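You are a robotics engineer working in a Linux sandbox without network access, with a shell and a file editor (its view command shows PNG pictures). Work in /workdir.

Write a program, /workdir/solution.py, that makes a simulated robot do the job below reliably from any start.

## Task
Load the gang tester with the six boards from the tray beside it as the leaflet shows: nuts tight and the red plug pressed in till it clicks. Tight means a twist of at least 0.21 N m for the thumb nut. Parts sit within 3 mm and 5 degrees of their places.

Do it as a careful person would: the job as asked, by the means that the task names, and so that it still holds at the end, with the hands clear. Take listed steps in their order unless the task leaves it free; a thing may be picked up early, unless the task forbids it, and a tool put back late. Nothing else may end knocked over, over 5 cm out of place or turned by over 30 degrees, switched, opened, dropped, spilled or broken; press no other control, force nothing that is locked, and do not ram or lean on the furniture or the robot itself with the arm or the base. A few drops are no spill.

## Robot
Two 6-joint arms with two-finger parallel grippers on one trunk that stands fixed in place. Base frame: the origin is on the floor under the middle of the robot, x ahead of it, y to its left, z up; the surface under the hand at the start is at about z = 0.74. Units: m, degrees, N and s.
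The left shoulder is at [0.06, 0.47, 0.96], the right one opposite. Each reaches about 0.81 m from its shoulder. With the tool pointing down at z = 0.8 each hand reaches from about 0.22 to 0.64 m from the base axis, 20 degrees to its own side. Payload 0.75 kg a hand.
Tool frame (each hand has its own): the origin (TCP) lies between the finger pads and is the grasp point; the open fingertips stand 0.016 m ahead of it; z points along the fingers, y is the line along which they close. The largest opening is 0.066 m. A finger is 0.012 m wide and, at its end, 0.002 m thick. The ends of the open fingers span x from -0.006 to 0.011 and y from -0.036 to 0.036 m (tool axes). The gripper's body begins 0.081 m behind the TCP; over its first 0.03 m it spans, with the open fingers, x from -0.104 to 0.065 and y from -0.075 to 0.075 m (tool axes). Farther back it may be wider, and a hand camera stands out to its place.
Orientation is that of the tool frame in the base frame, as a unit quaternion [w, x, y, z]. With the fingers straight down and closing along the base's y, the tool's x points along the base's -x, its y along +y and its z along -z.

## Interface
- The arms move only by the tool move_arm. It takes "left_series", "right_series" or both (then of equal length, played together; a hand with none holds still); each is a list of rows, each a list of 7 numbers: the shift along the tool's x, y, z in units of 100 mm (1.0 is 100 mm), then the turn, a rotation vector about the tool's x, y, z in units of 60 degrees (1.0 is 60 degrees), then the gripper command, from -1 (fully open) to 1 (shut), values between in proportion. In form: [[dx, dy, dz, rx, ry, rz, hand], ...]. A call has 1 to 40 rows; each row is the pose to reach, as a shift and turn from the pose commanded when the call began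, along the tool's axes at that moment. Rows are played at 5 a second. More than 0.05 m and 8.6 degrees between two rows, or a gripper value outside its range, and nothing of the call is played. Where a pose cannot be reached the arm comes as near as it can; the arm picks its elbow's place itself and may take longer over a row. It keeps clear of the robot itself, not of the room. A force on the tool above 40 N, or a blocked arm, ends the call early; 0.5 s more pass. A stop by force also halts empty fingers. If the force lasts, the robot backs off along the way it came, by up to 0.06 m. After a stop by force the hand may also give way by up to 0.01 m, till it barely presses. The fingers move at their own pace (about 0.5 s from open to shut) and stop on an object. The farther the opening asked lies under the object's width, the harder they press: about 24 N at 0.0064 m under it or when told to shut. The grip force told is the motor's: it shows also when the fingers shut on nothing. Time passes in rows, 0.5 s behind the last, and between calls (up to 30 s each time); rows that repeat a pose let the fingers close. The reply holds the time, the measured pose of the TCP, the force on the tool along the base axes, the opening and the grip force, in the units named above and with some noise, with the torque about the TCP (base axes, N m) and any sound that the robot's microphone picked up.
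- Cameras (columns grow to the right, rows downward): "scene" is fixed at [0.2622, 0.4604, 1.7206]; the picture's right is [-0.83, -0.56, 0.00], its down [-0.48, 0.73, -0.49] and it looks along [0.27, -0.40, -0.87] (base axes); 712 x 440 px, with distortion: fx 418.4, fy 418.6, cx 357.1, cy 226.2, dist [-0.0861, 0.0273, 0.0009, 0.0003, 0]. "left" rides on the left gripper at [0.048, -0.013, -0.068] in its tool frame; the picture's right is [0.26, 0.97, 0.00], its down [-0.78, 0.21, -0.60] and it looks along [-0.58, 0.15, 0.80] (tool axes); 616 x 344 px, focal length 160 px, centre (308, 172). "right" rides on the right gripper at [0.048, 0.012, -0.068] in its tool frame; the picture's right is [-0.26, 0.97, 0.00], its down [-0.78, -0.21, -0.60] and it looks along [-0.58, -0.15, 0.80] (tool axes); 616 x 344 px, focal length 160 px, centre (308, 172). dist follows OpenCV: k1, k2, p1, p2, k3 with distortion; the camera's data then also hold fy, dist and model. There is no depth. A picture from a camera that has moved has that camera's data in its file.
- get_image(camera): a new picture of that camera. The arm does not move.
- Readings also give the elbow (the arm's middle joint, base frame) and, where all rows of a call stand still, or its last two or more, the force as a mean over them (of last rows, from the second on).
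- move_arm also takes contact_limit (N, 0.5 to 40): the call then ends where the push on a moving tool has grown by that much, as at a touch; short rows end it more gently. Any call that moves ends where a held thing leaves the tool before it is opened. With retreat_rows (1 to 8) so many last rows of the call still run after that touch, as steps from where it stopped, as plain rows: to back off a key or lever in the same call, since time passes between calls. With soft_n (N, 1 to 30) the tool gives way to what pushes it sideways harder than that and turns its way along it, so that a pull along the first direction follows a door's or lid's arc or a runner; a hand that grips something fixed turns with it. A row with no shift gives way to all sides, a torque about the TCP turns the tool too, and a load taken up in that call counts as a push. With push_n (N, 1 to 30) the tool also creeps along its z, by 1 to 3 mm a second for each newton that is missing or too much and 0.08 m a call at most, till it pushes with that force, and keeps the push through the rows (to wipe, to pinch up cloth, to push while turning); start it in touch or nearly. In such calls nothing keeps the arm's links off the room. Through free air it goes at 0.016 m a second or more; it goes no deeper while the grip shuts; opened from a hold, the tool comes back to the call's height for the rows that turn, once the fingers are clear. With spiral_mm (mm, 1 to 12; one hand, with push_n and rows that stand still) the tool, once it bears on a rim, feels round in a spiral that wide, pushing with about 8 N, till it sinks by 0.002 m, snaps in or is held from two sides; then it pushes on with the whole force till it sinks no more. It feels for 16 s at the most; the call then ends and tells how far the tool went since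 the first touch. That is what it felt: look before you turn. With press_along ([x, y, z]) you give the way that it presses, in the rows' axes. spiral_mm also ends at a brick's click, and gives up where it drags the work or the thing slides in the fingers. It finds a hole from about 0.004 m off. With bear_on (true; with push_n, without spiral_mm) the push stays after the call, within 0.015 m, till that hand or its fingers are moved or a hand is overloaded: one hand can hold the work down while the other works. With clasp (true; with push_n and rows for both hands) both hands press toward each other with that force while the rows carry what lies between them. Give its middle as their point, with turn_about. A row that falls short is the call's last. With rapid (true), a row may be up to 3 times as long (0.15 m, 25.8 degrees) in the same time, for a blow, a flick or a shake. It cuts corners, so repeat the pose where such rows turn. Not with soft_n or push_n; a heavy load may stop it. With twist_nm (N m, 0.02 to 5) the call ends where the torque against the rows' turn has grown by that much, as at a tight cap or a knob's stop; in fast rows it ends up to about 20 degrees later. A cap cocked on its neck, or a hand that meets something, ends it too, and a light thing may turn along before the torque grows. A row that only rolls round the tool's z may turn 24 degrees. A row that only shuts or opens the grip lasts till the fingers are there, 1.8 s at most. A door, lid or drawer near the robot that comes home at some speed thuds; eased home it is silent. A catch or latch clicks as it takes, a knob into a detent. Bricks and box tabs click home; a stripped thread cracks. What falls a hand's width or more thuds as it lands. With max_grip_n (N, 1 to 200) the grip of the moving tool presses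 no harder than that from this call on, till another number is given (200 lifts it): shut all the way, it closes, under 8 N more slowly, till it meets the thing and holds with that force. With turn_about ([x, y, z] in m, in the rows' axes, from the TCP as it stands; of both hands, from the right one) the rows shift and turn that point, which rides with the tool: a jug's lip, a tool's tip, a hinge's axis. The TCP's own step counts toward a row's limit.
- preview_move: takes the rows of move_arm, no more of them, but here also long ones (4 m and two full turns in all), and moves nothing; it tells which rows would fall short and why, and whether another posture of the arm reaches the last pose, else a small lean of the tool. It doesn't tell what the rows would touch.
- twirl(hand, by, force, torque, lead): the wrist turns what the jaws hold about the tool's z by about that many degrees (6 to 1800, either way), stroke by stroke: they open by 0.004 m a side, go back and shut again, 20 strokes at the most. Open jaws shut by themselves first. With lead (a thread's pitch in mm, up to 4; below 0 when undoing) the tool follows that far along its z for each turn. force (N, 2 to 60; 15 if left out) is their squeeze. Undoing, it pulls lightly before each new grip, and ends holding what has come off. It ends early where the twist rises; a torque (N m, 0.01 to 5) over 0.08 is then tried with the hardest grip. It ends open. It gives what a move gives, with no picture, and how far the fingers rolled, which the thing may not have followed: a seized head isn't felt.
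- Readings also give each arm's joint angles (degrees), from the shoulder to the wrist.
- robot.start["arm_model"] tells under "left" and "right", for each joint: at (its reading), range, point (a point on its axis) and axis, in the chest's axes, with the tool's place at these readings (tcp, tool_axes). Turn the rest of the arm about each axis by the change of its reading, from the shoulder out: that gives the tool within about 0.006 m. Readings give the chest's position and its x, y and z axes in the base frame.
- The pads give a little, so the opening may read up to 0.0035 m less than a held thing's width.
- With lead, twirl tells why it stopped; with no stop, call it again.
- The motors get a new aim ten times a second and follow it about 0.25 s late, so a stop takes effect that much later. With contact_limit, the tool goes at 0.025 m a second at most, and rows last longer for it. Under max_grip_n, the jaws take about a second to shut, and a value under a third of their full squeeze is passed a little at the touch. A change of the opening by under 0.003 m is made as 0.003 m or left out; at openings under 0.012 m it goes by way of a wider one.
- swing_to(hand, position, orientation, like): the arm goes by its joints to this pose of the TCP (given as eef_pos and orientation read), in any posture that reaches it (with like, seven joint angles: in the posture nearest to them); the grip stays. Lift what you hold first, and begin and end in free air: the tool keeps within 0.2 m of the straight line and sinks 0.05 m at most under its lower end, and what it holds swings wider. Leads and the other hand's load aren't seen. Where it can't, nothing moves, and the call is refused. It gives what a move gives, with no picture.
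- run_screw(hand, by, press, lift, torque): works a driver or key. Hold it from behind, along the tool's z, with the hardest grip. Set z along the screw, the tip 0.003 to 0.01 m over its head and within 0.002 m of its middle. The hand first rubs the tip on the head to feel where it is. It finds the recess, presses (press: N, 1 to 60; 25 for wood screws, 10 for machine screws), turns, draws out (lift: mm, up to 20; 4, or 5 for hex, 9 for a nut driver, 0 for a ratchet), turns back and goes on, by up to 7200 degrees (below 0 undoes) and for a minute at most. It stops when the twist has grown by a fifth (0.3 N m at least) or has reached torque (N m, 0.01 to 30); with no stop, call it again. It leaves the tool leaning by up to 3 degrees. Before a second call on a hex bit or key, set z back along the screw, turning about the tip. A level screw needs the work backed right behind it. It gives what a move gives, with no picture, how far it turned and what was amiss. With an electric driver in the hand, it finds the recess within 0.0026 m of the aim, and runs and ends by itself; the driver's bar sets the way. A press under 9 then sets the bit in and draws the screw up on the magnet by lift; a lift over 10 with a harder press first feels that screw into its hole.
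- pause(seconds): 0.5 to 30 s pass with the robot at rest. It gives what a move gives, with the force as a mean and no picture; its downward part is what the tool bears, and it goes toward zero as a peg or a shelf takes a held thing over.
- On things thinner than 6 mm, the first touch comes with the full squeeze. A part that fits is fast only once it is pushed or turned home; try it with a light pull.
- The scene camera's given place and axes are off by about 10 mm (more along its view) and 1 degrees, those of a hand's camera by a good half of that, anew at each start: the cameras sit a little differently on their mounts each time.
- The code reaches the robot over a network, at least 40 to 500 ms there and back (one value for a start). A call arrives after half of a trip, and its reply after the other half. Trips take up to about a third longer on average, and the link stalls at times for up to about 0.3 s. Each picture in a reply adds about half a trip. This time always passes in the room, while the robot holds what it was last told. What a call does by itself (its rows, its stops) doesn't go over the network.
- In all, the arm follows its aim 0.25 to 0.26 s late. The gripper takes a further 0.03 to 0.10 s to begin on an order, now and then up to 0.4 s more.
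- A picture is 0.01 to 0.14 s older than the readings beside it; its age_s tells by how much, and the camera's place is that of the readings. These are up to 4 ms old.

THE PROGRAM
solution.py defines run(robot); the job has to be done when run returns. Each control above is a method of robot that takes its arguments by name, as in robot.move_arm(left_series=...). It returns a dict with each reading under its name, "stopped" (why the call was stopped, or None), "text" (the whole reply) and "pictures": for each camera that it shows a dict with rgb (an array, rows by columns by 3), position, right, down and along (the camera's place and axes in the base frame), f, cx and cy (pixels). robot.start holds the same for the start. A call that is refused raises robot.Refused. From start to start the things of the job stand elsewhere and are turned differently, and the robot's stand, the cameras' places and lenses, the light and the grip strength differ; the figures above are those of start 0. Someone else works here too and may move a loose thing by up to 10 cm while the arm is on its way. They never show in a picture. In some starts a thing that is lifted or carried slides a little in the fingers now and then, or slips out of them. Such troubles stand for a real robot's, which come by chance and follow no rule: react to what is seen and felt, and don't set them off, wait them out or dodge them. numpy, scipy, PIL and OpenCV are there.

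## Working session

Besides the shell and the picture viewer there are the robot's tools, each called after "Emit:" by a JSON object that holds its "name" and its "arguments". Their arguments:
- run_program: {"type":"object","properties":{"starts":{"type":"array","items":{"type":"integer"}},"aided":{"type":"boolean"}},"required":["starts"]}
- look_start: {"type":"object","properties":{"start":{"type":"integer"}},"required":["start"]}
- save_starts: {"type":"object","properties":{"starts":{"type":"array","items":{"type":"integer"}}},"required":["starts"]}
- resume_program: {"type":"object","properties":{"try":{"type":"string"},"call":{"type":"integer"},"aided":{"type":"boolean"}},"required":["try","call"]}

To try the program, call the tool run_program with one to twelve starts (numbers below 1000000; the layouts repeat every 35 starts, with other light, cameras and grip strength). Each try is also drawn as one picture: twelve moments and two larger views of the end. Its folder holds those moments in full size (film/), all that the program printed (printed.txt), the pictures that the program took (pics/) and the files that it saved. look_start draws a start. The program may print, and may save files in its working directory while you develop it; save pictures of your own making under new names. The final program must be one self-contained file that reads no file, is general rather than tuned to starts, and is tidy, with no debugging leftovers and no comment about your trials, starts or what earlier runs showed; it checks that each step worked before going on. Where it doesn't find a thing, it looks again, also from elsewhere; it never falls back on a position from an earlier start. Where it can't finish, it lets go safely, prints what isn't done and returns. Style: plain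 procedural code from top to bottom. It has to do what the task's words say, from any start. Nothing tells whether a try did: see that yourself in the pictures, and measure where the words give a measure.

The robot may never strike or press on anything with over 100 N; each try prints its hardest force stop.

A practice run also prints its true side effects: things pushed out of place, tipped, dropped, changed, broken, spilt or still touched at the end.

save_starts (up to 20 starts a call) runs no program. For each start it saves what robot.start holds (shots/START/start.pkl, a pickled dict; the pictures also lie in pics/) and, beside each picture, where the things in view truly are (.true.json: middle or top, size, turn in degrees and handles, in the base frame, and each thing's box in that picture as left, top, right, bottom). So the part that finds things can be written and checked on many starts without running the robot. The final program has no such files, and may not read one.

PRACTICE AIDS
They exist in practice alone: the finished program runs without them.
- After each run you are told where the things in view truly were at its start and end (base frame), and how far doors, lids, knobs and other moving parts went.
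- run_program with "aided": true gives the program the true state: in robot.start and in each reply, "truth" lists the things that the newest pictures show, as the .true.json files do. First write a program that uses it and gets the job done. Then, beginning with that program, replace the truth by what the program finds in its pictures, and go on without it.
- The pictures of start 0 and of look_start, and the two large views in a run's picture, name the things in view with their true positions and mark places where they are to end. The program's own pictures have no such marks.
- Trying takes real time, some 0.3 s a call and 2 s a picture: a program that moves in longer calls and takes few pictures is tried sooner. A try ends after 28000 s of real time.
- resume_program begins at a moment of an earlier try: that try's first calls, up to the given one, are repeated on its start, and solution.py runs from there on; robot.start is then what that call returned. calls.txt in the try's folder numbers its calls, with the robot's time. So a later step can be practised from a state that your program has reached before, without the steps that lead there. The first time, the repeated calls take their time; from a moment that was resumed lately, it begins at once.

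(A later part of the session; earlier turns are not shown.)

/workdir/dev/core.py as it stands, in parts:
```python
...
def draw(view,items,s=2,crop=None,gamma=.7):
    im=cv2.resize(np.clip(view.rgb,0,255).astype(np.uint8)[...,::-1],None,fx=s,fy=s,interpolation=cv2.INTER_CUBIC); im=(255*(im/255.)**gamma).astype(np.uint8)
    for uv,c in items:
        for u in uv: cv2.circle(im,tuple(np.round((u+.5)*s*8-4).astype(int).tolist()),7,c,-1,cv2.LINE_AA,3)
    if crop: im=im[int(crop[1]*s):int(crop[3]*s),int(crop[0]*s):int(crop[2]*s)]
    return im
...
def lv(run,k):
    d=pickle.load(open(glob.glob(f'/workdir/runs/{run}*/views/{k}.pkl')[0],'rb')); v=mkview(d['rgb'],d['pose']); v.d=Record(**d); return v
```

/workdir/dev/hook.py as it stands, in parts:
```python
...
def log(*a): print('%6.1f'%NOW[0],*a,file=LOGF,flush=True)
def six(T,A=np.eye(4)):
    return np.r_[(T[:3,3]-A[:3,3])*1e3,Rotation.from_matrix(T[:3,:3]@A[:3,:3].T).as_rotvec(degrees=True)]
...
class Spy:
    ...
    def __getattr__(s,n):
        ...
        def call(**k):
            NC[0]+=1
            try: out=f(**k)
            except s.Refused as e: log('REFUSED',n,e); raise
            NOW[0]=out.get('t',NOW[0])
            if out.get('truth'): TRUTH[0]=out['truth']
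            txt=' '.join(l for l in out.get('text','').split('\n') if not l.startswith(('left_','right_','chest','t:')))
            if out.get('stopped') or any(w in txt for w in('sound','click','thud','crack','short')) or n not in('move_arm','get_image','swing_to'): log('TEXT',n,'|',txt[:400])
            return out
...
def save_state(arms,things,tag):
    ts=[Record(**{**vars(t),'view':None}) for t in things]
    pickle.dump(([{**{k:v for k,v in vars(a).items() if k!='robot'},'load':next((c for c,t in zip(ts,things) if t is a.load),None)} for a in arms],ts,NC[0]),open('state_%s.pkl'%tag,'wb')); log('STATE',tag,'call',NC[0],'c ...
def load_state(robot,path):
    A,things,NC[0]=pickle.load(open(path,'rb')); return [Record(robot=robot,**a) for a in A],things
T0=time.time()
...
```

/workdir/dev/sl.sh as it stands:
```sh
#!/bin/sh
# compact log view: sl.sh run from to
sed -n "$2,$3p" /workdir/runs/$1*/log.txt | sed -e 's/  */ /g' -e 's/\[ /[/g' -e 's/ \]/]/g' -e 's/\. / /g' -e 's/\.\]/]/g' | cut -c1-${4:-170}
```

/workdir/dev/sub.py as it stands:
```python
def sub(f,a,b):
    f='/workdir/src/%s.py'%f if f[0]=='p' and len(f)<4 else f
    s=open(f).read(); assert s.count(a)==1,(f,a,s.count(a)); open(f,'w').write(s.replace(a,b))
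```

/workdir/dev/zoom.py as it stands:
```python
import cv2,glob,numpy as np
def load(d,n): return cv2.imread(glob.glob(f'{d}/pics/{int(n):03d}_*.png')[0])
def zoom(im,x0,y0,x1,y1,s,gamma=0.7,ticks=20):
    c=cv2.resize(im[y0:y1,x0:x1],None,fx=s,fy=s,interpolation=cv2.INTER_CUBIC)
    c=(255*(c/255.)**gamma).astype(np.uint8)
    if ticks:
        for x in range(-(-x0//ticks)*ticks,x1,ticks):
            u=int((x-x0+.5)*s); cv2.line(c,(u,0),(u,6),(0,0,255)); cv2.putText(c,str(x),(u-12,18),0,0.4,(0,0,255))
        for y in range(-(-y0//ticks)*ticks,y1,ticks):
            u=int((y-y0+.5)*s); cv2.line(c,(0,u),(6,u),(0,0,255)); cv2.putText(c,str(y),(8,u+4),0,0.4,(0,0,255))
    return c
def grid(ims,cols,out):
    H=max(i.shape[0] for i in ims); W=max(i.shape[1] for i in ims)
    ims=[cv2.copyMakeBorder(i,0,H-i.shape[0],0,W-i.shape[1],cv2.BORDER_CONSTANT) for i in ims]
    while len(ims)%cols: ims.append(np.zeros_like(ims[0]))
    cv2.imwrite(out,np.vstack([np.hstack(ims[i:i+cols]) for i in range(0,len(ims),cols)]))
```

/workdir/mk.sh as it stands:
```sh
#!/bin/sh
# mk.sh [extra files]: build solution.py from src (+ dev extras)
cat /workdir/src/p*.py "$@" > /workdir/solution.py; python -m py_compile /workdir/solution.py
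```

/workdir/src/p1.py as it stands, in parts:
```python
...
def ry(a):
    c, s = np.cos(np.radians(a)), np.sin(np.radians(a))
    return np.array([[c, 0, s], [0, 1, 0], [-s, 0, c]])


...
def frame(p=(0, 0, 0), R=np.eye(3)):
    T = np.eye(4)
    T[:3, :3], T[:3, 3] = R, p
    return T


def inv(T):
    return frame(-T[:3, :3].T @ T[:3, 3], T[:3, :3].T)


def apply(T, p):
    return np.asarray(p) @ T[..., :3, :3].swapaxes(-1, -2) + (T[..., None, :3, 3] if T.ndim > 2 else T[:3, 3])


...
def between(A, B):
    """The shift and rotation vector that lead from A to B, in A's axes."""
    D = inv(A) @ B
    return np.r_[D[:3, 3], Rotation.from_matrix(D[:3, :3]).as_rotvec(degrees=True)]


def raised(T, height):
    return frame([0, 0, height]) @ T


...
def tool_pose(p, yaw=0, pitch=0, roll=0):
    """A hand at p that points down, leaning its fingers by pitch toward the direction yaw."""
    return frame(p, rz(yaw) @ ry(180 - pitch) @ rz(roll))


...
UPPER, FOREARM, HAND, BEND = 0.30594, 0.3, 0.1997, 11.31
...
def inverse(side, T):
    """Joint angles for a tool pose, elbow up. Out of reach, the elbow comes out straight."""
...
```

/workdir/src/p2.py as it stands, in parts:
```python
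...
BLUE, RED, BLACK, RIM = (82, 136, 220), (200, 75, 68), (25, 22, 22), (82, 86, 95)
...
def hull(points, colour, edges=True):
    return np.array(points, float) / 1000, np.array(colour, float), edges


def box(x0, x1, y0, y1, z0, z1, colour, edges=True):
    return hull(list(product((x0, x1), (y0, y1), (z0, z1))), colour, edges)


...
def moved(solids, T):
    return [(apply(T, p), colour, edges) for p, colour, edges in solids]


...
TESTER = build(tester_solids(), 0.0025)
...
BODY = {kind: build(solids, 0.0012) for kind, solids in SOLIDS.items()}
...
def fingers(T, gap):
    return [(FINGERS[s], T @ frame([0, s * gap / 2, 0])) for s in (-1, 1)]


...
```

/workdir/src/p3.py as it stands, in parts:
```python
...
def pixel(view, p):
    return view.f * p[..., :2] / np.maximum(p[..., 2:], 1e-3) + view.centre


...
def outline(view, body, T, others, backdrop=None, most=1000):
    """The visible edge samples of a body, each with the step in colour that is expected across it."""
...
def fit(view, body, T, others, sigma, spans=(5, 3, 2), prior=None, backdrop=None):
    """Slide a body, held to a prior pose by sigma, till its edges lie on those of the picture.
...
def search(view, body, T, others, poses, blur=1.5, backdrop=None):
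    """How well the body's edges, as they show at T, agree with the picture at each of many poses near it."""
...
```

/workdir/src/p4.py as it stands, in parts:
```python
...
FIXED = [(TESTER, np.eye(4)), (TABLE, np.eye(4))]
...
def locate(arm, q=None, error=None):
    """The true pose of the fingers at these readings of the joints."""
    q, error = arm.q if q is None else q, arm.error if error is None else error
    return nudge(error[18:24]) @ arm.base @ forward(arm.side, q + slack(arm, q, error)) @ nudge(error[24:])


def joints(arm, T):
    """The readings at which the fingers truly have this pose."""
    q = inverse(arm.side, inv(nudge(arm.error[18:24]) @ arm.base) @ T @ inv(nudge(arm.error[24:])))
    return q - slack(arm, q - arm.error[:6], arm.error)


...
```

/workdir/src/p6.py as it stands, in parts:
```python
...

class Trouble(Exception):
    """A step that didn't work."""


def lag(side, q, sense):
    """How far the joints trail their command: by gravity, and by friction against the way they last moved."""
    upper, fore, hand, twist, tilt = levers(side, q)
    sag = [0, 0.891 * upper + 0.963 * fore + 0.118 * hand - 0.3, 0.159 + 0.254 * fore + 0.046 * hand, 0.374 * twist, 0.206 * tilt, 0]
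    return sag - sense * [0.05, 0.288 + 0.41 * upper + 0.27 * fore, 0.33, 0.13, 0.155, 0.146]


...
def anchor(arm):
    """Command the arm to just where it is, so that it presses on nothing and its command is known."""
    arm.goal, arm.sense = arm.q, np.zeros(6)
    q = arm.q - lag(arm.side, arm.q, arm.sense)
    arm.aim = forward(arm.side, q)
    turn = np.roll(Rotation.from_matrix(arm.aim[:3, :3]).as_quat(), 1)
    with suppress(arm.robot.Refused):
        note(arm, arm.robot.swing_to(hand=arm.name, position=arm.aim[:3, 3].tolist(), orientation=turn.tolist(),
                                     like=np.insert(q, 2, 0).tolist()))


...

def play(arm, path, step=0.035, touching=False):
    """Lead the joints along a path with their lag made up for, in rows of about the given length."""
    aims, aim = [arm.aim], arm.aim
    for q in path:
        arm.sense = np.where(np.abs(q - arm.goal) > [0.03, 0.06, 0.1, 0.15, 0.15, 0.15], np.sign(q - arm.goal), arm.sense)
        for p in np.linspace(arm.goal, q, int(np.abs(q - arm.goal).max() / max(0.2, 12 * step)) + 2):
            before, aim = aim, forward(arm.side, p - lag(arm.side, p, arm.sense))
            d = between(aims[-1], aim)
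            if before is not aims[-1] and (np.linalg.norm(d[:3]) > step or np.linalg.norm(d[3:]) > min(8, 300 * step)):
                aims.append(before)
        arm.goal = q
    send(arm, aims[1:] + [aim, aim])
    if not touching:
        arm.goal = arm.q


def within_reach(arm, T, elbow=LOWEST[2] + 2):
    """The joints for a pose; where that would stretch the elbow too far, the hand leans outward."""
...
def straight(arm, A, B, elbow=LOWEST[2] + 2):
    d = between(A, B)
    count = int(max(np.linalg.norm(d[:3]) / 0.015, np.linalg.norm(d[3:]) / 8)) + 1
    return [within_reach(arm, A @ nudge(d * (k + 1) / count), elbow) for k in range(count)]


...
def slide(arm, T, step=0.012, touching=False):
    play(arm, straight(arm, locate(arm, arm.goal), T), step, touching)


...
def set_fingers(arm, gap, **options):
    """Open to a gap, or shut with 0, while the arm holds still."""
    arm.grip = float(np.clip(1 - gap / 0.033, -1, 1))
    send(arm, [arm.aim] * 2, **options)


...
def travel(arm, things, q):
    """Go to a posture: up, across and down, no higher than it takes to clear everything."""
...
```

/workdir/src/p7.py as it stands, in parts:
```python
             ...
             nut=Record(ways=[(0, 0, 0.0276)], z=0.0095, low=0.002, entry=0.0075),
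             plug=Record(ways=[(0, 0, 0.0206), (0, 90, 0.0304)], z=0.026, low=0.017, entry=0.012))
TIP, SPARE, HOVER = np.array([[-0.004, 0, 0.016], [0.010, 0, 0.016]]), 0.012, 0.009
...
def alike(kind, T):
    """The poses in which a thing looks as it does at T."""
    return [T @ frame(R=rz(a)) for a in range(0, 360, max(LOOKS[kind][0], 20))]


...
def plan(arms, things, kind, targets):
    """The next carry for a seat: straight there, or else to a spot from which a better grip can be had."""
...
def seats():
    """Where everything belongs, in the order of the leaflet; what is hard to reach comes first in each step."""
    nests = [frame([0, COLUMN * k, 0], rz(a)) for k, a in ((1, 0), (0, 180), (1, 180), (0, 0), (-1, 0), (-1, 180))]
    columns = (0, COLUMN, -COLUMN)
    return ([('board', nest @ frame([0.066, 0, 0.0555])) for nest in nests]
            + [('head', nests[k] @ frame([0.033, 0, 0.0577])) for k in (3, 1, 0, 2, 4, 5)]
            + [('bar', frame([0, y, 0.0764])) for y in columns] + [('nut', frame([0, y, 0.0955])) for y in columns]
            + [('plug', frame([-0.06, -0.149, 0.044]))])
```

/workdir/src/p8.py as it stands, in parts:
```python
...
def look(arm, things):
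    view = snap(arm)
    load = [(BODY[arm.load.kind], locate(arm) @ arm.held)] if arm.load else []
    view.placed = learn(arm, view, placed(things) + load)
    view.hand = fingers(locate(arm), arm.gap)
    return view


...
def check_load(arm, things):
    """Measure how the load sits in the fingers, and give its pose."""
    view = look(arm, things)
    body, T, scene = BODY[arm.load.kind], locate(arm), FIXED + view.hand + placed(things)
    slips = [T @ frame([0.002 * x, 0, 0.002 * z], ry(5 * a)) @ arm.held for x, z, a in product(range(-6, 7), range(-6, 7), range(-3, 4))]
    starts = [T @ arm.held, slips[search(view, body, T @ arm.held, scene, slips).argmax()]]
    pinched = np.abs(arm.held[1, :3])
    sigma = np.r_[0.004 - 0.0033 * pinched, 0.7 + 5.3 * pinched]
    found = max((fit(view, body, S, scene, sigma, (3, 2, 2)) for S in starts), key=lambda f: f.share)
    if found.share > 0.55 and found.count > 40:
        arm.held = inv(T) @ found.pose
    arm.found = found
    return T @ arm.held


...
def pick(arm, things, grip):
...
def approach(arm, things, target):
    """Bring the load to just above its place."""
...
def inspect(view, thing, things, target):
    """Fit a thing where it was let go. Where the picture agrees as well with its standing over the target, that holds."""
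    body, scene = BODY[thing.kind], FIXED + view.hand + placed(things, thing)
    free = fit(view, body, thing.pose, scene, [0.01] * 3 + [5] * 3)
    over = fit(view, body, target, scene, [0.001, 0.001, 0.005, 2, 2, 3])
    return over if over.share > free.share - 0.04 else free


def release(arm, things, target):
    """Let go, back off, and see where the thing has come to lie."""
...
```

```bash
cd /workdir; python - <<'E'
import sys; sys.path.insert(0,'dev')
from sub import sub
sub('p2','''    plug=[hull([(x * (15.2 - e), y * (10.3 - e), z) for x, y in product((-1, 1), (-1, 1))
                for z, e in ((13, 0), (32, 0), (34.1, 2.2))], RED), box(-13.2, 13.2, -8.7, 8.7, 0, 13, RED)])''',
'''    plug=[hull([(x * (15.2 - e), y * (10.6 - e), z) for x, y in product((-1, 1), (-1, 1))
                for z, e in ((12.7, 0), (32, 0), (34.1, 1.8))], RED), box(-13.8, 13.8, -9, 9, 0, 12.7, RED)])''')
sub('p2','''    solids += [box(-77, -43, y, y + 2, 45, 55.7, BLACK) for y in (-161, -139)]
    return solids + [box(x, x + 2, -161, -137, 45, 55.7, BLACK) for x in (-77, -45)]''',
'''    solids += [box(-76.8, -42.8, y, y + 2.3, 45, 55.9, BLACK) for y in (-160.9, -139)]
    return solids + [box(x, x + 2.3, -160.9, -136.7, 45, 55.9, BLACK) for x in (-76.8, -45.1)]''')
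E
cd dev; cat > t50.py <<'E'
from core import *
ims=[]; M=np.array([1e3,1e3,1e3,1,1,1]); S=frame([-.0598,-.1488,.046])
for k in (10,11,13,14,15,16,17):
    v=lv('022',k); d=v.d; sc=FIXED+fingers(d.T,d.gap)+[(BODY[a],T) for a,s,T in d.things]
    t=fit(v,TESTER,np.eye(4),sc[1:]+[(BODY['plug'],d.T@d.held)],[.02]*3+[4]*3,(3,2,2))
    R=[]
    for dz,pitch in product((-4,0,4,8),(-10,0,10)):
        P=frame([*S[:2,3],(d.T@d.held)[2,3]+dz*1e-3])@frame([0,0,.02],ry(pitch))@frame([0,0,-.02]); R.append(fit(v,BODY['plug'],P,sc,[.005]*3+[1,8,1],(4,3,2,2)))
    f=max(R,key=lambda f:f.share); print(k,'tester %.2f/%d'%(t.share,t.count),(apply(t.pose,S[:3,3])-S[:3,3])*1e3,'plug %.2f/%d'%(f.share,f.count),between(S,f.pose)*M,'in hand',(between(d.T,f.pose)*M)[:3])
    u=pixel(v,apply(inv(v.pose),[-.06,-.149,.065])); x,y=int(u[0]),int(u[1])
    if k in(13,14,16,17): ims.append(draw(v,[(outline(v,BODY['plug'],f.pose,sc).uv,(0,255,0))],4,(x-40,y-40,x+40,y+65),.55)[::-1,::-1])
cv2.imwrite('/workdir/v/a.png',np.hstack(ims))
E
python t50.py
```

```text
10 tester 0.80/433 [ 0.02 -0.03 -0.06] plug 0.78/125 [-1.54  1.61 37.7  -0.63 -2.3   0.33] in hand [ 2.53 -0.88 33.36]
11 tester 0.84/375 [ 0.01 -0.07  0.22] plug 0.74/127 [-1.74 -0.07 21.22  0.61  6.34  0.56] in hand [ 3.05  0.09 30.39]
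13 tester 0.80/286 [ 0.05 -0.03 -0.27] plug 0.68/142 [-3.9  -0.02  7.52 -0.47 10.48  1.46] in hand [-0.37  0.05 31.86]
14 tester 0.82/267 [ 0.12 -0.04 -0.13] plug 0.84/102 [-2.15 -0.55  5.08  0.27 -1.   -0.51] in hand [ 1.12  0.65 31.3 ]
15 tester 0.83/263 [ 0.02 -0.   -0.13] plug 0.86/116 [-4.22  0.25  2.99 -0.99  2.35  0.93] in hand [-1.59  0.11 32.28]
16 tester 0.86/244 [ 0.02 -0.   -0.17] plug 0.69/99 [ 0.15  0.98 -1.7  -0.59 -6.57  0.32] in hand [ 0.31 -0.37 31.93]
17 tester 0.84/241 [ 0.03  0.02 -0.2 ] plug 0.73/114 [-3.89 -0.29  6.04  0.51 15.16 -0.94] in hand [-4.8   1.03 21.98]
```

View /workdir/v/a.png

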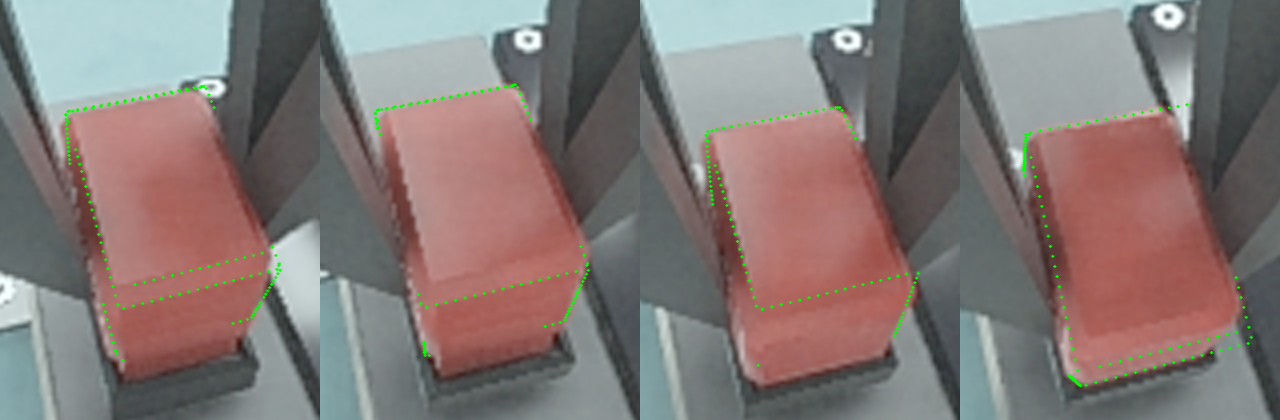

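```bash
cd /workdir; python - <<'E'
import sys; sys.path.insert(0,'dev')
from sub import sub
sub('p8','''    starts = [T @ arm.held, slips[search(view, body, T @ arm.held, scene, slips).argmax()]]
    pinched = np.abs(arm.held[1, :3])
    sigma = np.r_[0.004 - 0.0033 * pinched, 0.7 + 5.3 * pinched]
    found = max((fit(view, body, S, scene, sigma, (3, 2, 2)) for S in starts), key=lambda f: f.share)
''','''    starts = [T @ arm.held, slips[search(view, body, T @ arm.held, scene, slips).argmax()]]
    pinched = np.abs(arm.held[1, :3])
    sigma = np.r_[0.004 - 0.0033 * pinched, 0.7 + 5.3 * pinched]
    kept = fit(view, body, starts[0], scene, np.minimum(sigma, [0.0007] * 3 + [0.7] * 3), (3, 2, 2))
    found = max((fit(view, body, S, scene, sigma, (3, 2, 2)) for S in starts), key=lambda f: f.share)
    if found.share < kept.share + 20 / (kept.count + 100) - 0.04:
        found = kept
''')
sub('p7',"frame([-0.06, -0.149, 0.044])","frame([-0.0598, -0.1488, 0.046])")
sub('p7','ways=[(0, 0, 0.0206), (0, 90, 0.0304)], z=0.026, low=0.017, entry=0.012','ways=[(0, 0, 0.0212), (0, 90, 0.0304)], z=0.024, low=0.014, entry=0.01')
sub('p6','''def lag(side, q, sense):
    """How far the joints trail their command: by gravity, and by friction against the way they last moved."""''','''def lag(side, q, sense, push=0):
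    """How far the joints trail their command: by gravity, by friction against the way they last moved, by a push down."""''')
sub('p6','''    return sag - sense *''','''    outer = FOREARM * fore + HAND * hand
    give = np.array([0, UPPER * upper + outer, outer, HAND * twist, HAND * tilt, 0]) / STIFFNESS
    return sag - push * give - sense *''')
sub('p6','''

class Trouble''','''
STIFFNESS = np.array([7.5, 7.5, 22, 2.4, 4.3, 2.4])


class Trouble''')
sub('p6',"def play(arm, path, step=0.035, touching=False):","def play(arm, path, step=0.035, touching=False, push=0):")
sub('p6','''    for q in path:
        arm.sense''','''    for q, load in zip(path, np.linspace(arm.push, push, len(path) + 1)[1:]):
        arm.sense''')
sub('p6','lag(arm.side, p, arm.sense))','lag(arm.side, p, arm.sense, load))')
sub('p6','''        arm.goal = q
    send''','''        arm.goal, arm.push = q, load
    send''')
sub('p6','''    arm.goal, arm.sense = arm.q, np.zeros(6)
    q = arm.q''','''    arm.goal, arm.sense, arm.push = arm.q, np.zeros(6), 0
    q = arm.q''')
sub('dev/hook.py',"Record(robot=robot,**a)","Record(robot=robot,**{'push':0,**a})")
sub('dev/hook.py',"if out.get('stopped') or any(w in txt for w in('sound','click','thud','crack','short'))","if any('sound' in k or 'hear' in k for k in out): log('KEYS',[(k,out[k]) for k in out if 'sound' in k or 'hear' in k])\n            if out.get('stopped') or any(w in out.get('text','') for w in('sound','click','thud','crack','short','heard'))")
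E
cat > dev/ex13.py <<'E'
def main(robot):
    arms,things=load_state(robot,'/workdir/runs/018_start13/state_15.pkl')
    kind,seat=seats()[18]; grip=plan(arms,things,kind,alike(kind,seat)); D=grip.target; arm=grip.arm; plug=grip.thing
    pick(arm,things,grip); approach(arm,things,D)
    P=check_load(arm,things); shift=-(P-D)[:3,3]*[1,1,0]*.7
    def row(tag): 
        log(tag,'off',six(locate(arm),T0)[:3],'F',arm.force,arm.text[-120:] if 'ound' in arm.text else ''); DATA.append((arm.q,inverse(arm.side,arm.aim),arm.force,arm.torque))
    DATA=[]; T0=D@inv(arm.held)
    slide(arm,frame(shift)@raised(T0,.008),.004,True); check_load(arm,things); row('entry')
    play(arm,straight(arm,locate(arm,arm.goal),frame(shift)@raised(T0,.004)),.004,True,5); check_load(arm,things); row('light')
    release(arm,things,D); set_fingers(arm,0); save_state(arms,things,'in')
    T0=T=D@frame([0,0,.0341+.016],grip.G[:3,:3])@frame([-.0045,0,0])
    slide(arm,raised(T,.012)); look(arm,things); slide(arm,raised(T,.003),.004,True); row('touch')
    for f in (5,10,15,20,25,30,33):
        play(arm,[joints(arm,raised(T,.003))]*3,.004,True,f); row('push %d'%f)
        if f%10==0: look(arm,things)
    play(arm,[joints(arm,raised(T,.003))]*3,.004,True,0); row('off')
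    slide(arm,raised(T,.03)); set_fingers(arm,.05); v=look(arm,things); f=inspect(v,plug,things,D); log('RESULT %.2f/%d'%(f.share,f.count),six(f.pose,D))
    travel(arm,things,within_reach(arm,tool_pose(seat[:3,3]+[0,0,.06],40,35,0))); v=look(arm,things); f=inspect(v,plug,things,D); log('RESULT %.2f/%d'%(f.share,f.count),six(f.pose,D))
    pickle.dump(DATA,open('data.pkl','wb'))
E
./mk.sh dev/hook.py dev/ex13.py
```

```text
(no output)
```

Emit:
{"name": "resume_program", "arguments": {"try": "runs/018_start13", "call": 521, "aided": true}}

```text
start 13: the program ran to its end; ended at 1063 s after 44 calls; force stops 0; side effects: none; picture: runs/023_start13/film.png
truly, at the start (base frame, m): untested board middle [0.559, 0.39, 0.777], turned -91.0 degrees; probe head middle [0.393, -0.248, 0.751], turned -74.0 degrees; untested board middle [0.558, 0.316, 0.777], turned -91.0 degrees; probe head middle [0.347, -0.332, 0.751], turned -102.0 degrees; untested board middle [0.558, 0.242, 0.777], turned -91.0 degrees; probe head middle [0.425, -0.412, 0.751], turned -54.0 degrees; untested board middle [0.455, 0.391, 0.777], turned -91.0 degrees; probe head middle [0.522, -0.27, 0.751], turned -97.0 degrees; untested board middle [0.454, 0.317, 0.777], turned -91.0 degrees; probe head middle [0.593, -0.267, 0.751], turned -83.0 degrees; untested board middle [0.454, 0.243, 0.777], turned -91.0 degrees; probe head middle [0.527, -0.336, 0.751], turned -96.0 degrees; clamp bar middle [0.687, -0.27, 0.746], turned -101.0 degrees; clamp bar middle [0.648, -0.333, 0.746], turned -92.0 degrees; clamp bar middle [0.69, -0.382, 0.746], turned -91.0 degrees; thumb nut middle [0.585, -0.438, 0.747], turned -74.0 degrees
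truly, at the end (base frame, m): untested board middle [0.625, -0.112, 0.797], turned -90.0 degrees; probe head middle [0.591, -0.112, 0.809], turned -90.0 degrees; untested board middle [0.493, -0.029, 0.797], turned 90.0 degrees; probe head middle [0.525, -0.112, 0.809], turned 90.0 degrees; untested board middle [0.493, -0.111, 0.797], turned 90.0 degrees; probe head middle [0.525, 0.052, 0.809], turned 90.0 degrees; untested board middle [0.493, 0.051, 0.797], turned 90.0 degrees; probe head middle [0.591, -0.03, 0.809], turned -91.0 degrees; untested board middle [0.625, 0.051, 0.797], turned -90.0 degrees; probe head middle [0.591, 0.052, 0.809], turned -90.0 degrees; untested board middle [0.625, -0.029, 0.797], turned -90.0 degrees; probe head middle [0.526, -0.03, 0.809], turned 90.0 degrees; clamp bar middle [0.559, 0.051, 0.822], turned 90.0 degrees; clamp bar middle [0.559, -0.029, 0.822], turned -90.0 degrees; clamp bar middle [0.559, -0.111, 0.822], turned -90.0 degrees; thumb nut middle [0.585, -0.438, 0.747], turned -74.0 degrees
```

```bash
cd /workdir; dev/sl.sh 023 1 200 260 | grep -vE " look |travel"
```

```text
 0.0 PLAN plug r c1.1 p0 from [-41 -449 0 -14] to [-60 -149 46 0] call 521 cpu 0.5
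1019.1 update board0 head0 bar0 nut3 plug1 new [] gone [] cpu 0.3
1021.0 slide r by [-0.5 2.8 -23.5] err [0 -0.8 -0.9 0 -0.2 -0.3] F [0.1 -0.1 2.3]
1022.9 slide r by [-0 0.3 -14.7] err [-0.6 0 -0.8 0.1 -0.2 -0.2] F [-0.4 0.3 3]
1024.1 fingers 0 ->20.7 moved [-0.1 -0.3 -0.6] F [-1.3 -0.8 4.1]
1025.9 load v3 - 0.75/120 slip [-0 -0.4 0.8] off [18.1 -298.5 -16.4 -0.3 0.7 -13.5] up -16.2 Fz -5 
1030.1 load v4 + 0.72/114 slip [0.2 -0.2 0] off [0.8 -0.4 39.3 -0.3 0.1 0.4] up 39.3 Fz -1 
1031.9 slide r by [-0.8 0.3 -20.3] err [0.2 -0.4 0.4 0 -0.3 0.2] F [0.8 0.8 2]
1031.9 load v5 + 0.73/111 slip [-0.1 0.1 -0.2] off [0.7 -0.2 19.3 0 -0.6 0.3] up 19.4 Fz 2 
1031.9 load v6 + 0.70/115 slip [0.1 -0 0.1] off [0.7 -0 19.1 0.2 -0.4 0.2] up 19.3 Fz 2 
1034.5 slide r by [-0.9 0.1 -11.1] err [0.7 -0.2 0.9 0.1 -0.2 0.1] F [-4.7 -3.6 3.2]
1034.5 load v7 + 0.70/103 slip [-0.1 0.1 -0.2] off [0.4 0.3 9.3 0.3 -0.5 -0.1] up 9.4 Fz 3 
1034.5 entry off [0.4 -0 9.1] F [-4.7 -3.6 3.2] 
1036.4 load v8 + 0.78/87 slip [0.1 -0.1 0.1] off [0.7 0.4 5.1 0.4 -0.4 -0.2] up 5.3 Fz 7 
1036.4 light off [0.5 0 5.1] F [-3 -2.6 7] 
1039.0 fingers 33 ->32.9 moved [0 0 0] F [2.9 2.3 -0.3]
1040.6 RELEASED plug 0.88/111 [1.2 2.1 5.6 3.8 -2.3 1.8] up 6.9 
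1042.4 fingers 0 ->0.0 moved [0.9 1 3.3] F [8 5 -2.6]
1042.4 STATE in call 545 cpu 5 real 26
1043.7 slide r by [1.5 -0.7 -5.5] err [-0.6 1 0.9 0.1 -0.3 0.1] F [-7.5 -5.7 0.8]
1045.9 slide r by [0.6 -0.8 -9.8] err [-0.1 1.3 2.6 0.2 -0.2 0] F [0.7 0.6 5.8]
1045.9 touch off [-0.1 1.3 5.6] F [0.7 0.6 5.8] 
1046.9 push 5 off [-0 2 5.1] F [0.6 1.3 8.2] 
1047.9 push 10 off [-0.3 2.7 4.5] F [-1.9 -1.2 10.8] 
1049.4 push 15 off [-0.5 3.9 3.4] F [-2.8 -0.1 12.3] 
1050.4 push 20 off [-0.2 4.2 3.1] F [3.7 3.4 17.9] 
1051.9 push 25 off [-0.2 4.5 3.2] F [0.9 2.5 18.5] 
1052.9 push 30 off [-0.3 4.6 3.1] F [-2 -0.8 20.4] 
1054.3 push 33 off [-0.1 4.7 2.9] F [2 2.7 23.7] 
1056.3 off off [-0.3 4.8 3.1] F [7.5 6.5 7.8] 
1058.0 slide r by [0.3 -4.8 26.9] err [-1.1 1.3 0.4 0.2 -0.1 0.1] F [1.5 0.3 -4.1]
1059.2 fingers 50 ->50.0 moved [1.6 -0.3 4.9] F [-1 0 -2.8]
1059.2 RESULT 0.88/122 [-0.9 1.5 5.8 -3.2 -0.3 0]
1063.1 RESULT 0.75/122 [-0.3 -0 4.3 -3.5 -2.1 3.2]
```

```bash
cd /workdir; python - <<'E'
import sys; sys.path.insert(0,'dev')
from sub import sub
s=open('dev/ex13.py').read()
i,j=s.index("    release(arm,things,D); set_fingers"),s.index("v=look(arm,things); f=inspect")
s=s[:i]+'''    for f in (10,15,20,25,30,35,40,44,47):
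        play(arm,[joints(arm,frame(shift)@raised(T0,.004))]*3,.004,True,f); row('push %d'%f)
        if arm.force[2]>33 or six(locate(arm),T0)[2]<1: break
    log(arm.text); check_load(arm,things)
    release(arm,things,D); '''+s[j:]
open('dev/ex13.py','w').write(s)
E
./mk.sh dev/hook.py dev/ex13.py
```

```text
(no output)
```

Emit:
{"name": "resume_program", "arguments": {"try": "runs/018_start13", "call": 521, "aided": true}}

```text
start 13: the program ran to its end; ended at 1052 s after 34 calls; force stops 0; side effects: none; picture: runs/024_start13/film.png
truly, at the start (base frame, m): untested board middle [0.559, 0.39, 0.777], turned -91.0 degrees; probe head middle [0.393, -0.248, 0.751], turned -74.0 degrees; untested board middle [0.558, 0.316, 0.777], turned -91.0 degrees; probe head middle [0.347, -0.332, 0.751], turned -102.0 degrees; untested board middle [0.558, 0.242, 0.777], turned -91.0 degrees; probe head middle [0.425, -0.412, 0.751], turned -54.0 degrees; untested board middle [0.455, 0.391, 0.777], turned -91.0 degrees; probe head middle [0.522, -0.27, 0.751], turned -97.0 degrees; untested board middle [0.454, 0.317, 0.777], turned -91.0 degrees; probe head middle [0.593, -0.267, 0.751], turned -83.0 degrees; untested board middle [0.454, 0.243, 0.777], turned -91.0 degrees; probe head middle [0.527, -0.336, 0.751], turned -96.0 degrees; clamp bar middle [0.687, -0.27, 0.746], turned -101.0 degrees; clamp bar middle [0.648, -0.333, 0.746], turned -92.0 degrees; clamp bar middle [0.69, -0.382, 0.746], turned -91.0 degrees; thumb nut middle [0.585, -0.438, 0.747], turned -74.0 degrees
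truly, at the end (base frame, m): untested board middle [0.625, -0.112, 0.797], turned -90.0 degrees; probe head middle [0.591, -0.112, 0.809], turned -90.0 degrees; untested board middle [0.493, -0.029, 0.797], turned 90.0 degrees; probe head middle [0.525, -0.112, 0.809], turned 90.0 degrees; untested board middle [0.493, -0.111, 0.797], turned 90.0 degrees; probe head middle [0.525, 0.052, 0.809], turned 90.0 degrees; untested board middle [0.493, 0.051, 0.797], turned 90.0 degrees; probe head middle [0.591, -0.03, 0.809], turned -91.0 degrees; untested board middle [0.625, 0.051, 0.797], turned -90.0 degrees; probe head middle [0.591, 0.052, 0.809], turned -90.0 degrees; untested board middle [0.625, -0.029, 0.797], turned -90.0 degrees; probe head middle [0.526, -0.03, 0.809], turned 90.0 degrees; clamp bar middle [0.559, 0.051, 0.822], turned 90.0 degrees; clamp bar middle [0.559, -0.029, 0.822], turned -90.0 degrees; clamp bar middle [0.559, -0.111, 0.822], turned -90.0 degrees; thumb nut middle [0.585, -0.438, 0.747], turned -74.0 degrees
```

```bash
cd /workdir; dev/sl.sh 024 14 200 260 | grep -vE " look |travel"
```

```text
1032.8 load v5 + 0.77/113 slip [1.1 -0.4 -1.4] off [1.2 -0.5 19 0.1 -1.5 0.2] up 19.4 Fz 2 
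1032.8 load v6 + 0.66/119 slip [0.1 -0.1 -0] off [1.3 -0.6 18.8 0.2 -1.5 0.4] up 19.2 Fz 2 
1035.4 slide r by [-1.3 1.1 -10.9] err [-0.2 0.7 1.1 0 -0 0] F [-6.7 -5.8 2.4]
1035.4 load v7 + 0.64/99 slip [-0.1 0.2 -0.2] off [-1 1.7 9.5 0.1 -0.3 0] up 9.6 Fz 2 
1035.4 entry off [-1 1.3 9.3] F [-6.7 -5.8 2.4] 
1037.5 load v8 + 0.68/96 slip [-0 0.1 -0.1] off [-0.9 1.8 9.5 0.4 -0.4 0.1] up 9.7 Fz 12 
1037.5 light off [-0.8 1.3 9.2] F [-3.2 -1.7 11.9] 
1039.1 push 10 off [-0.1 1.5 8.6] F [-5.6 -3.8 14.6] 
1040.1 push 15 off [2.2 -0.6 3.1] F [1.7 -0.1 11.3] 
1041.1 push 20 off [2.3 -0.4 1.8] F [5.7 3.7 14.6] 
1042.1 push 25 off [2.3 -0.4 1.7] F [0.3 -1.1 14.9] 
1043.1 KEYS [('heard', 'snap')]
1043.1 TEXT move_arm | right joints allow a turn about the tool's z of: [140.0, -210.0] heard: snap
1043.1 push 30 off [2.1 -0.5 -1.5] F [-0.7 -1.1 15.9] 
1043.1 t: 1043.1
left_eef_pos: [0.3593, 0.4008, 1.0018]
left_orientation: [0.015, 0.987, 0.087, 0.134]
left_ft_force: [-0.4, 0.6, -0.4]
left_torque: [0.02, 0.01, 0.0]
left_finger_gap: 0.0352
left_grasp_force: 0.1
left_joint angles: [15.5, -18.2, 0.0, 121.5, -4.4, 61.6, -152.9]
left_elbow: [0.0241, 0.4801, 1.2641]
right_eef_pos: [0.5028, -0.1786, 0.8172]
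right_orientation: [-0.003, 0.008, 1.0, -0.015]
right_ft_force: [-0.7, -1.1, 15.9]
right_torque: [0.27, -0.2, 0.01]
right_finger_gap: 0.0207
right_grasp_force: 25.8
right_joint angles: [33.8, 45.4, 0.0, 66.3, -1.3, 69.5, 35.1]
right_elbow: [0.2721, -0.3279, 1.1279]
right joints allow a turn about the tool's z of: [140.0, -210.0]
chest position: [-0.0003, 0.0001, 0.9598]
chest axes: [[1.0, 0.0, 0.0002], [0.0, 1.0, -0.0001], [-0.0002, 0.0001, 1.0]]
heard: snap
1043.1 load v9 + 0.86/84 slip [-0.3 0.8 -0.9] off [2.1 0.7 -0.5 -0.1 -1.3 -0.5] up -0.1 Fz 16 
1045.8 fingers 33 ->32.9 moved [0 0 -0] F [1.9 1.9 -0.7]
1047.4 RELEASED plug 0.87/108 [0.3 0.4 0.9 0.7 1.5 -1.5] up 1.4 
1047.4 RESULT 0.77/108 [0.3 0.2 0.8 0.5 1.6 -0.8]
1052.2 RESULT 0.84/118 [0.4 0 0.3 0.1 0.3 -1.6]
```

```bash
cd /workdir; ls runs | tr '\n' ' '; for f in runs/01[4-7]*/log.txt; do grep -n -B3 -A5 "left the tool" $f | grep -E "TEXT|load|update|PLAN" | sed -e 's/  */ /g' -e 's/\[ /[/g' -e 's/\. / /g' -e 's/right joints allow.*\] //; s/left joints allow.*\] //; s/; the commanded.*//' | cut -c1-170 | sed "s|^|$(basename $(dirname $f)) |"; done
```

```text
002_start1 004_start1 005_start1 006_start1 007_start1 008_start11 009_start15 009_start2 009_start6 009_start9 010_start2 010_start9 011_start2 011_start9 012_start3 013_start3 014_start2 015_start13 015_start2 015_start4 015_start9 016_start9 017_start13 017_start2 017_start9 018_start13 019_start13 020_start13 021_start13 022_start13 023_start13 024_start13 015_start13 21: 126.6 TEXT move_arm | stopped in row 4 (left hand): the held thing left the tool
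015_start13 26- 130.8 PLAN board l c2.7 p42 flip from [-104 345 64 -1.] to [66 82 56 0.] call 39 cpu 0.2
015_start4 40- 158.3 load v10 - 0.97/438 slip [1.3 2.7 0.9] off [273.5 322.2 62.5 -0.2 0.7 0.1] up 63.1 Fz -5 TRUE [63 352 70.] y-90 t0
015_start4 41: 163.3 TEXT move_arm | stopped in row 13 (left hand): the held thing left the tool
015_start4 46- 167.4 PLAN board r c2.7 p6 flip from [-162 56 89 -0.] to [-210 -50 4 -90.] call 64 cpu 3.2
015_start9 21- 125.8 load v3 - 0.95/431 slip [-0.6 0.5 0 ] off [78.7 329.9 61 0.2 0.3 65.6] up 61.4 Fz -5 TRUE [-131 359 67.] y-115 t0
015_start9 22: 131.1 TEXT move_arm | stopped in row 11 (left hand): the held thing left the tool
015_start9 27- 135.7 PLAN board l c2.6 p42 flip from [-206 38 88 -89.] to [66 82 56 0.] call 42 cpu 0.1
016_start9 9- 103.6 load v3 - 0.96/413 slip [-0.7 0.4 -0.4] off [79.3 330.9 61.9 0.3 -0.1 65.3] up 62.1 Fz -6 TRUE [-130 360 67.] y-115 t1
016_start9 10: 110.5 TEXT move_arm | stopped in row 18 (left hand): the held thing left the tool
017_start9 38: 150.7 TEXT move_arm | stopped in row 5 (left hand): the held thing left the tool
017_start9 42- 154.8 update board6 head6 bar3 nut3 plug1 new [('board', [-199.0, 30.0, 3.0, -100.0])] gone [] cpu 2.0
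017_start9 43- 154.8 PLAN board l c5.6 p33 flip from [-199 30 3 -100.] to [66 82 56 0.] call 56 cpu 0.8
```

```bash
cd /workdir; dev/sl.sh 017_start9 12 75 150 | grep -vE " look |slide|fingers"; grep -c "" runs/017_start9/log.txt; for r in 017_start2 017_start13 017_start9; do grep -B4 "missed" runs/$r/log.txt | grep -E "slide|fingers" | tail -2 | sed -e 's/  */ /g'; done
```

```text
 80.5 STATE 0 call 25 cpu 53 real 122
 80.5 PLAN board l c2.4 p0 from [-34 317 37 -25] to [-210 30 4 -90] call 25 cpu 1.4
 111.1 travel l [-30 315 90] err [-0.5 -0.2 -0.3 -0.2 0.1 0.2] q [21 37 80 3 61 -3] cpu 0.2
 111.1 update board6 head6 bar3 nut3 plug1 new [] gone [] cpu 1.2
 120.2 load v3 - 0.97/433 slip [-0.1 -0.1 0] off [173.6 287.5 59.8 0.1 0.1 65.5] up 59.9 Fz -5 TRUE [-35 317 66] y-114 t0
 125.5 travel l [-210 25 47] err [-1.7 -1.9 1.5 0 0 -0.3] q [59 51 61 3 66 -31] cpu 0.3
 125.5 load v4 - 0.78/493 slip [0.1 -0.1 -0.2] off [-1.6 -2 34.3 -0.2 -0.2 -0.2] up 34.6 Fz 3 TRUE [-212 27 41] y180 t0
 127.5 load v5 - 0.83/491 slip [-0 0 0] off [-1.9 0.2 13.8 0.1 0 -0.3] up 13.9 Fz 3 TRUE [-212 29 20] y180 t1
 133.9 RELEASED board 0.93/533 [-0.7 -1.3 -0.6 -0.6 -0.3 0] up -0.1 TRUE [-211 28 5] y180 t0
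 133.9 PLAN board l c3.7 p42 flip from [-211 29 3 -90] to [66 82 56 0] call 44 cpu 0.2
 141.8 travel l [-211 45 55] err [4.9 -3 2.4 -0.4 -0.3 -0.1] q [48 36 101 77 26 74] cpu 0.1
 141.8 update board6 head6 bar3 nut3 plug1 new [] gone [] cpu 0.4
 150.7 TEXT move_arm | left joints allow a turn about the tool's z of: [240.0, -100.0] stopped in row 5 (left hand): the held thing left the tool; the
 151.6 TROUBLE <run_path>.Trouble: stopped in row 5 (left hand): the held thing left the tool; the commanded pose is now the measured one
 154.8 update board6 head6 bar3 nut3 plug1 new [('board', [-199.0, 30.0, 3.0, -100.0])] gone [] cpu 2.0
 154.8 PLAN board l c5.6 p33 flip from [-199 30 3 -100] to [66 82 56 0] call 56 cpu 0.8
 161.9 travel l [-197 44 56] err [-1.6 1.5 -1.5 0 0.4 -0.1] q [47 39 91 47 35 95] cpu 0.0
 161.9 update board6 head6 bar3 nut3 plug1 new [] gone [] cpu 0.4
 169.7 load v12 - 0.81/453 slip [1.1 -0.1 -0.4] off [-264.4 -52.5 -23.2 -0 -0.7 -99.3] up -22.6 Fz -6 TRUE [-199 30 34] y171 t0
 181.9 travel l [52 82 100] err [-0.2 0.3 1.3 0 -0.2 -0.3] q [43 64 32 -22 57 -129] cpu 0.6
 181.9 load v13 + 0.89/430 slip [-0.1 0.2 0.5] off [-1 0.6 34.3 -1.1 -0.9 -0.8] up 35.2 Fz 2 TRUE [64 83 92] y-91 t2
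 185.3 load v14 + 0.89/439 slip [0 -0 -0.1] off [2.8 -0.2 41.5 -1.2 -1.6 0] up 42.9 Fz 8 TRUE [68 82 99] y-90 t2
 189.5 TEXT move_arm | left joints allow a turn about the tool's z of: [40.0, -300.0] stops so far: 1, the hardest at 40 N stopped in row 14 (left han
 190.4 TROUBLE <run_path>.Trouble: stopped in row 14 (left hand): the force on the tool passed its limit at 40 N (the readings are from after the stop
 195.2 RELEASED board 0.30/500 [8.3 -5.3 58.8 -3 -3.8 0.3] up 61.9 TRUE far
 196.8 update board5 head6 bar3 nut3 plug1 new [] gone ['board'] cpu 1.7
 196.8 PLAN board l c2.8 p-3 from [-129 361 37 -25] to [-210 30 4 -90] call 79 cpu 1.1
 206.6 travel l [-123 358 90] err [-1.1 -0.7 1.4 -0.1 0.1 0.1] q [20 21 107 2 52 -3] cpu 0.1
 206.6 update board5 head6 bar3 nut3 plug1 new [] gone [] cpu 1.0
 217.2 load v19 - 0.96/435 slip [-0.1 -0.5 0.5] off [79.5 331 59.6 0.4 0.5 64.9] up 60.1 Fz -5 TRUE [-130 361 66] y-115 t0
 222.4 travel l [-210 25 48] err [-0.8 -0.7 1.2 0.2 0 -0.3] q [59 52 58 1 69 -29] cpu 0.2
 222.4 load v20 - 0.76/496 slip [0.1 -0.1 -0.2] off [-0.7 -0.8 34.1 -0.1 -0.1 -0.2] up 34.2 Fz 2 TRUE [-210 28 41] y180 t0
 224.3 load v21 - 0.82/495 slip [-0 0.1 0] off [-0.7 0.2 14 0.1 0.1 -0.2] up 14.1 Fz 2 TRUE [-210 29 21] y180 t0
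204
 563.7 fingers 0 ->13.4 moved [-0.5 -8.3 -0.5] F [-0.2 -0.8 16.6]
 563.7 TROUBLE <run_path>.Trouble: the fingers missed a board
 356.2 fingers 0 ->13.7 moved [-0.7 -8.1 -0.9] F [ 3.9 -2.7 13.8]
 356.2 TROUBLE <run_path>.Trouble: the fingers missed a board
```

```bash
cd /workdir; dev/sl.sh 017_start9 50 62 330 | grep -E "slide|TEXT|travel"; grep -B9 "missed" runs/017_start13/log.txt | grep -E "PLAN|slide|fingers|travel" | sed -e 's/  */ /g'; cd dev; python - <<'E'
from core import *
ims=[draw(lv('017_start9',k),[],1)[::-1,::-1] for k in (12,13,14,15)]
cv2.imwrite('/workdir/v/a.png',np.vstack([np.hstack(ims[:2]),np.hstack(ims[2:])]))
E
```

```text
 181.9 travel l [52 82 100] err [-0.2 0.3 1.3 0 -0.2 -0.3] q [43 64 32 -22 57 -129] cpu 0.6
 185.3 slide l by [1.2 -1 -21.1] err [3.5 -0.6 28.2 -1.2 -1.6 0] F [-24.3 22.5 7.5]
 189.5 TEXT move_arm | left joints allow a turn about the tool's z of: [40.0, -300.0] stops so far: 1, the hardest at 40 N stopped in row 14 (left hand): the force on the tool passed its limit at 40 N (the readings are from after the stop); the commanded pose is now the measured one
 342.3 travel r [-200. -369. 261.] err [-0.7 1.5 -0.3 0.1 0.2 0.3] q [ 16. -18. 121. -4. 62. -153.] cpu 0.2
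 346.6 travel l [ -3. 273. 88.] err [ 0.6 -0.5 0.9 -0. -0.1 -0.3] q [ 25. 45. 65. -0. 68. -154.] cpu 0.1
 350.1 slide l by [ 0.7 -0. -25.6] err [-0.2 -0.4 1. -0.1 -0. -0.1] F [ 2. -0.3 2.1]
 353.2 slide l by [ -0. 0.4 -18.8] err [ 1.5 -0.6 8.2 -0.1 -0.2 0.2] F [-3.7 1.5 12.2]
 354.8 slide l by [ -2.2 0.9 -12.3] err [ 3.1 -1.4 12. -0.3 -0.6 0.5] F [ 0.4 0.1 18. ]
 356.2 fingers 0 ->13.7 moved [-0.7 -8.1 -0.9] F [ 3.9 -2.7 13.8]
 356.2 TROUBLE <run_path>.Trouble: the fingers missed a board
```

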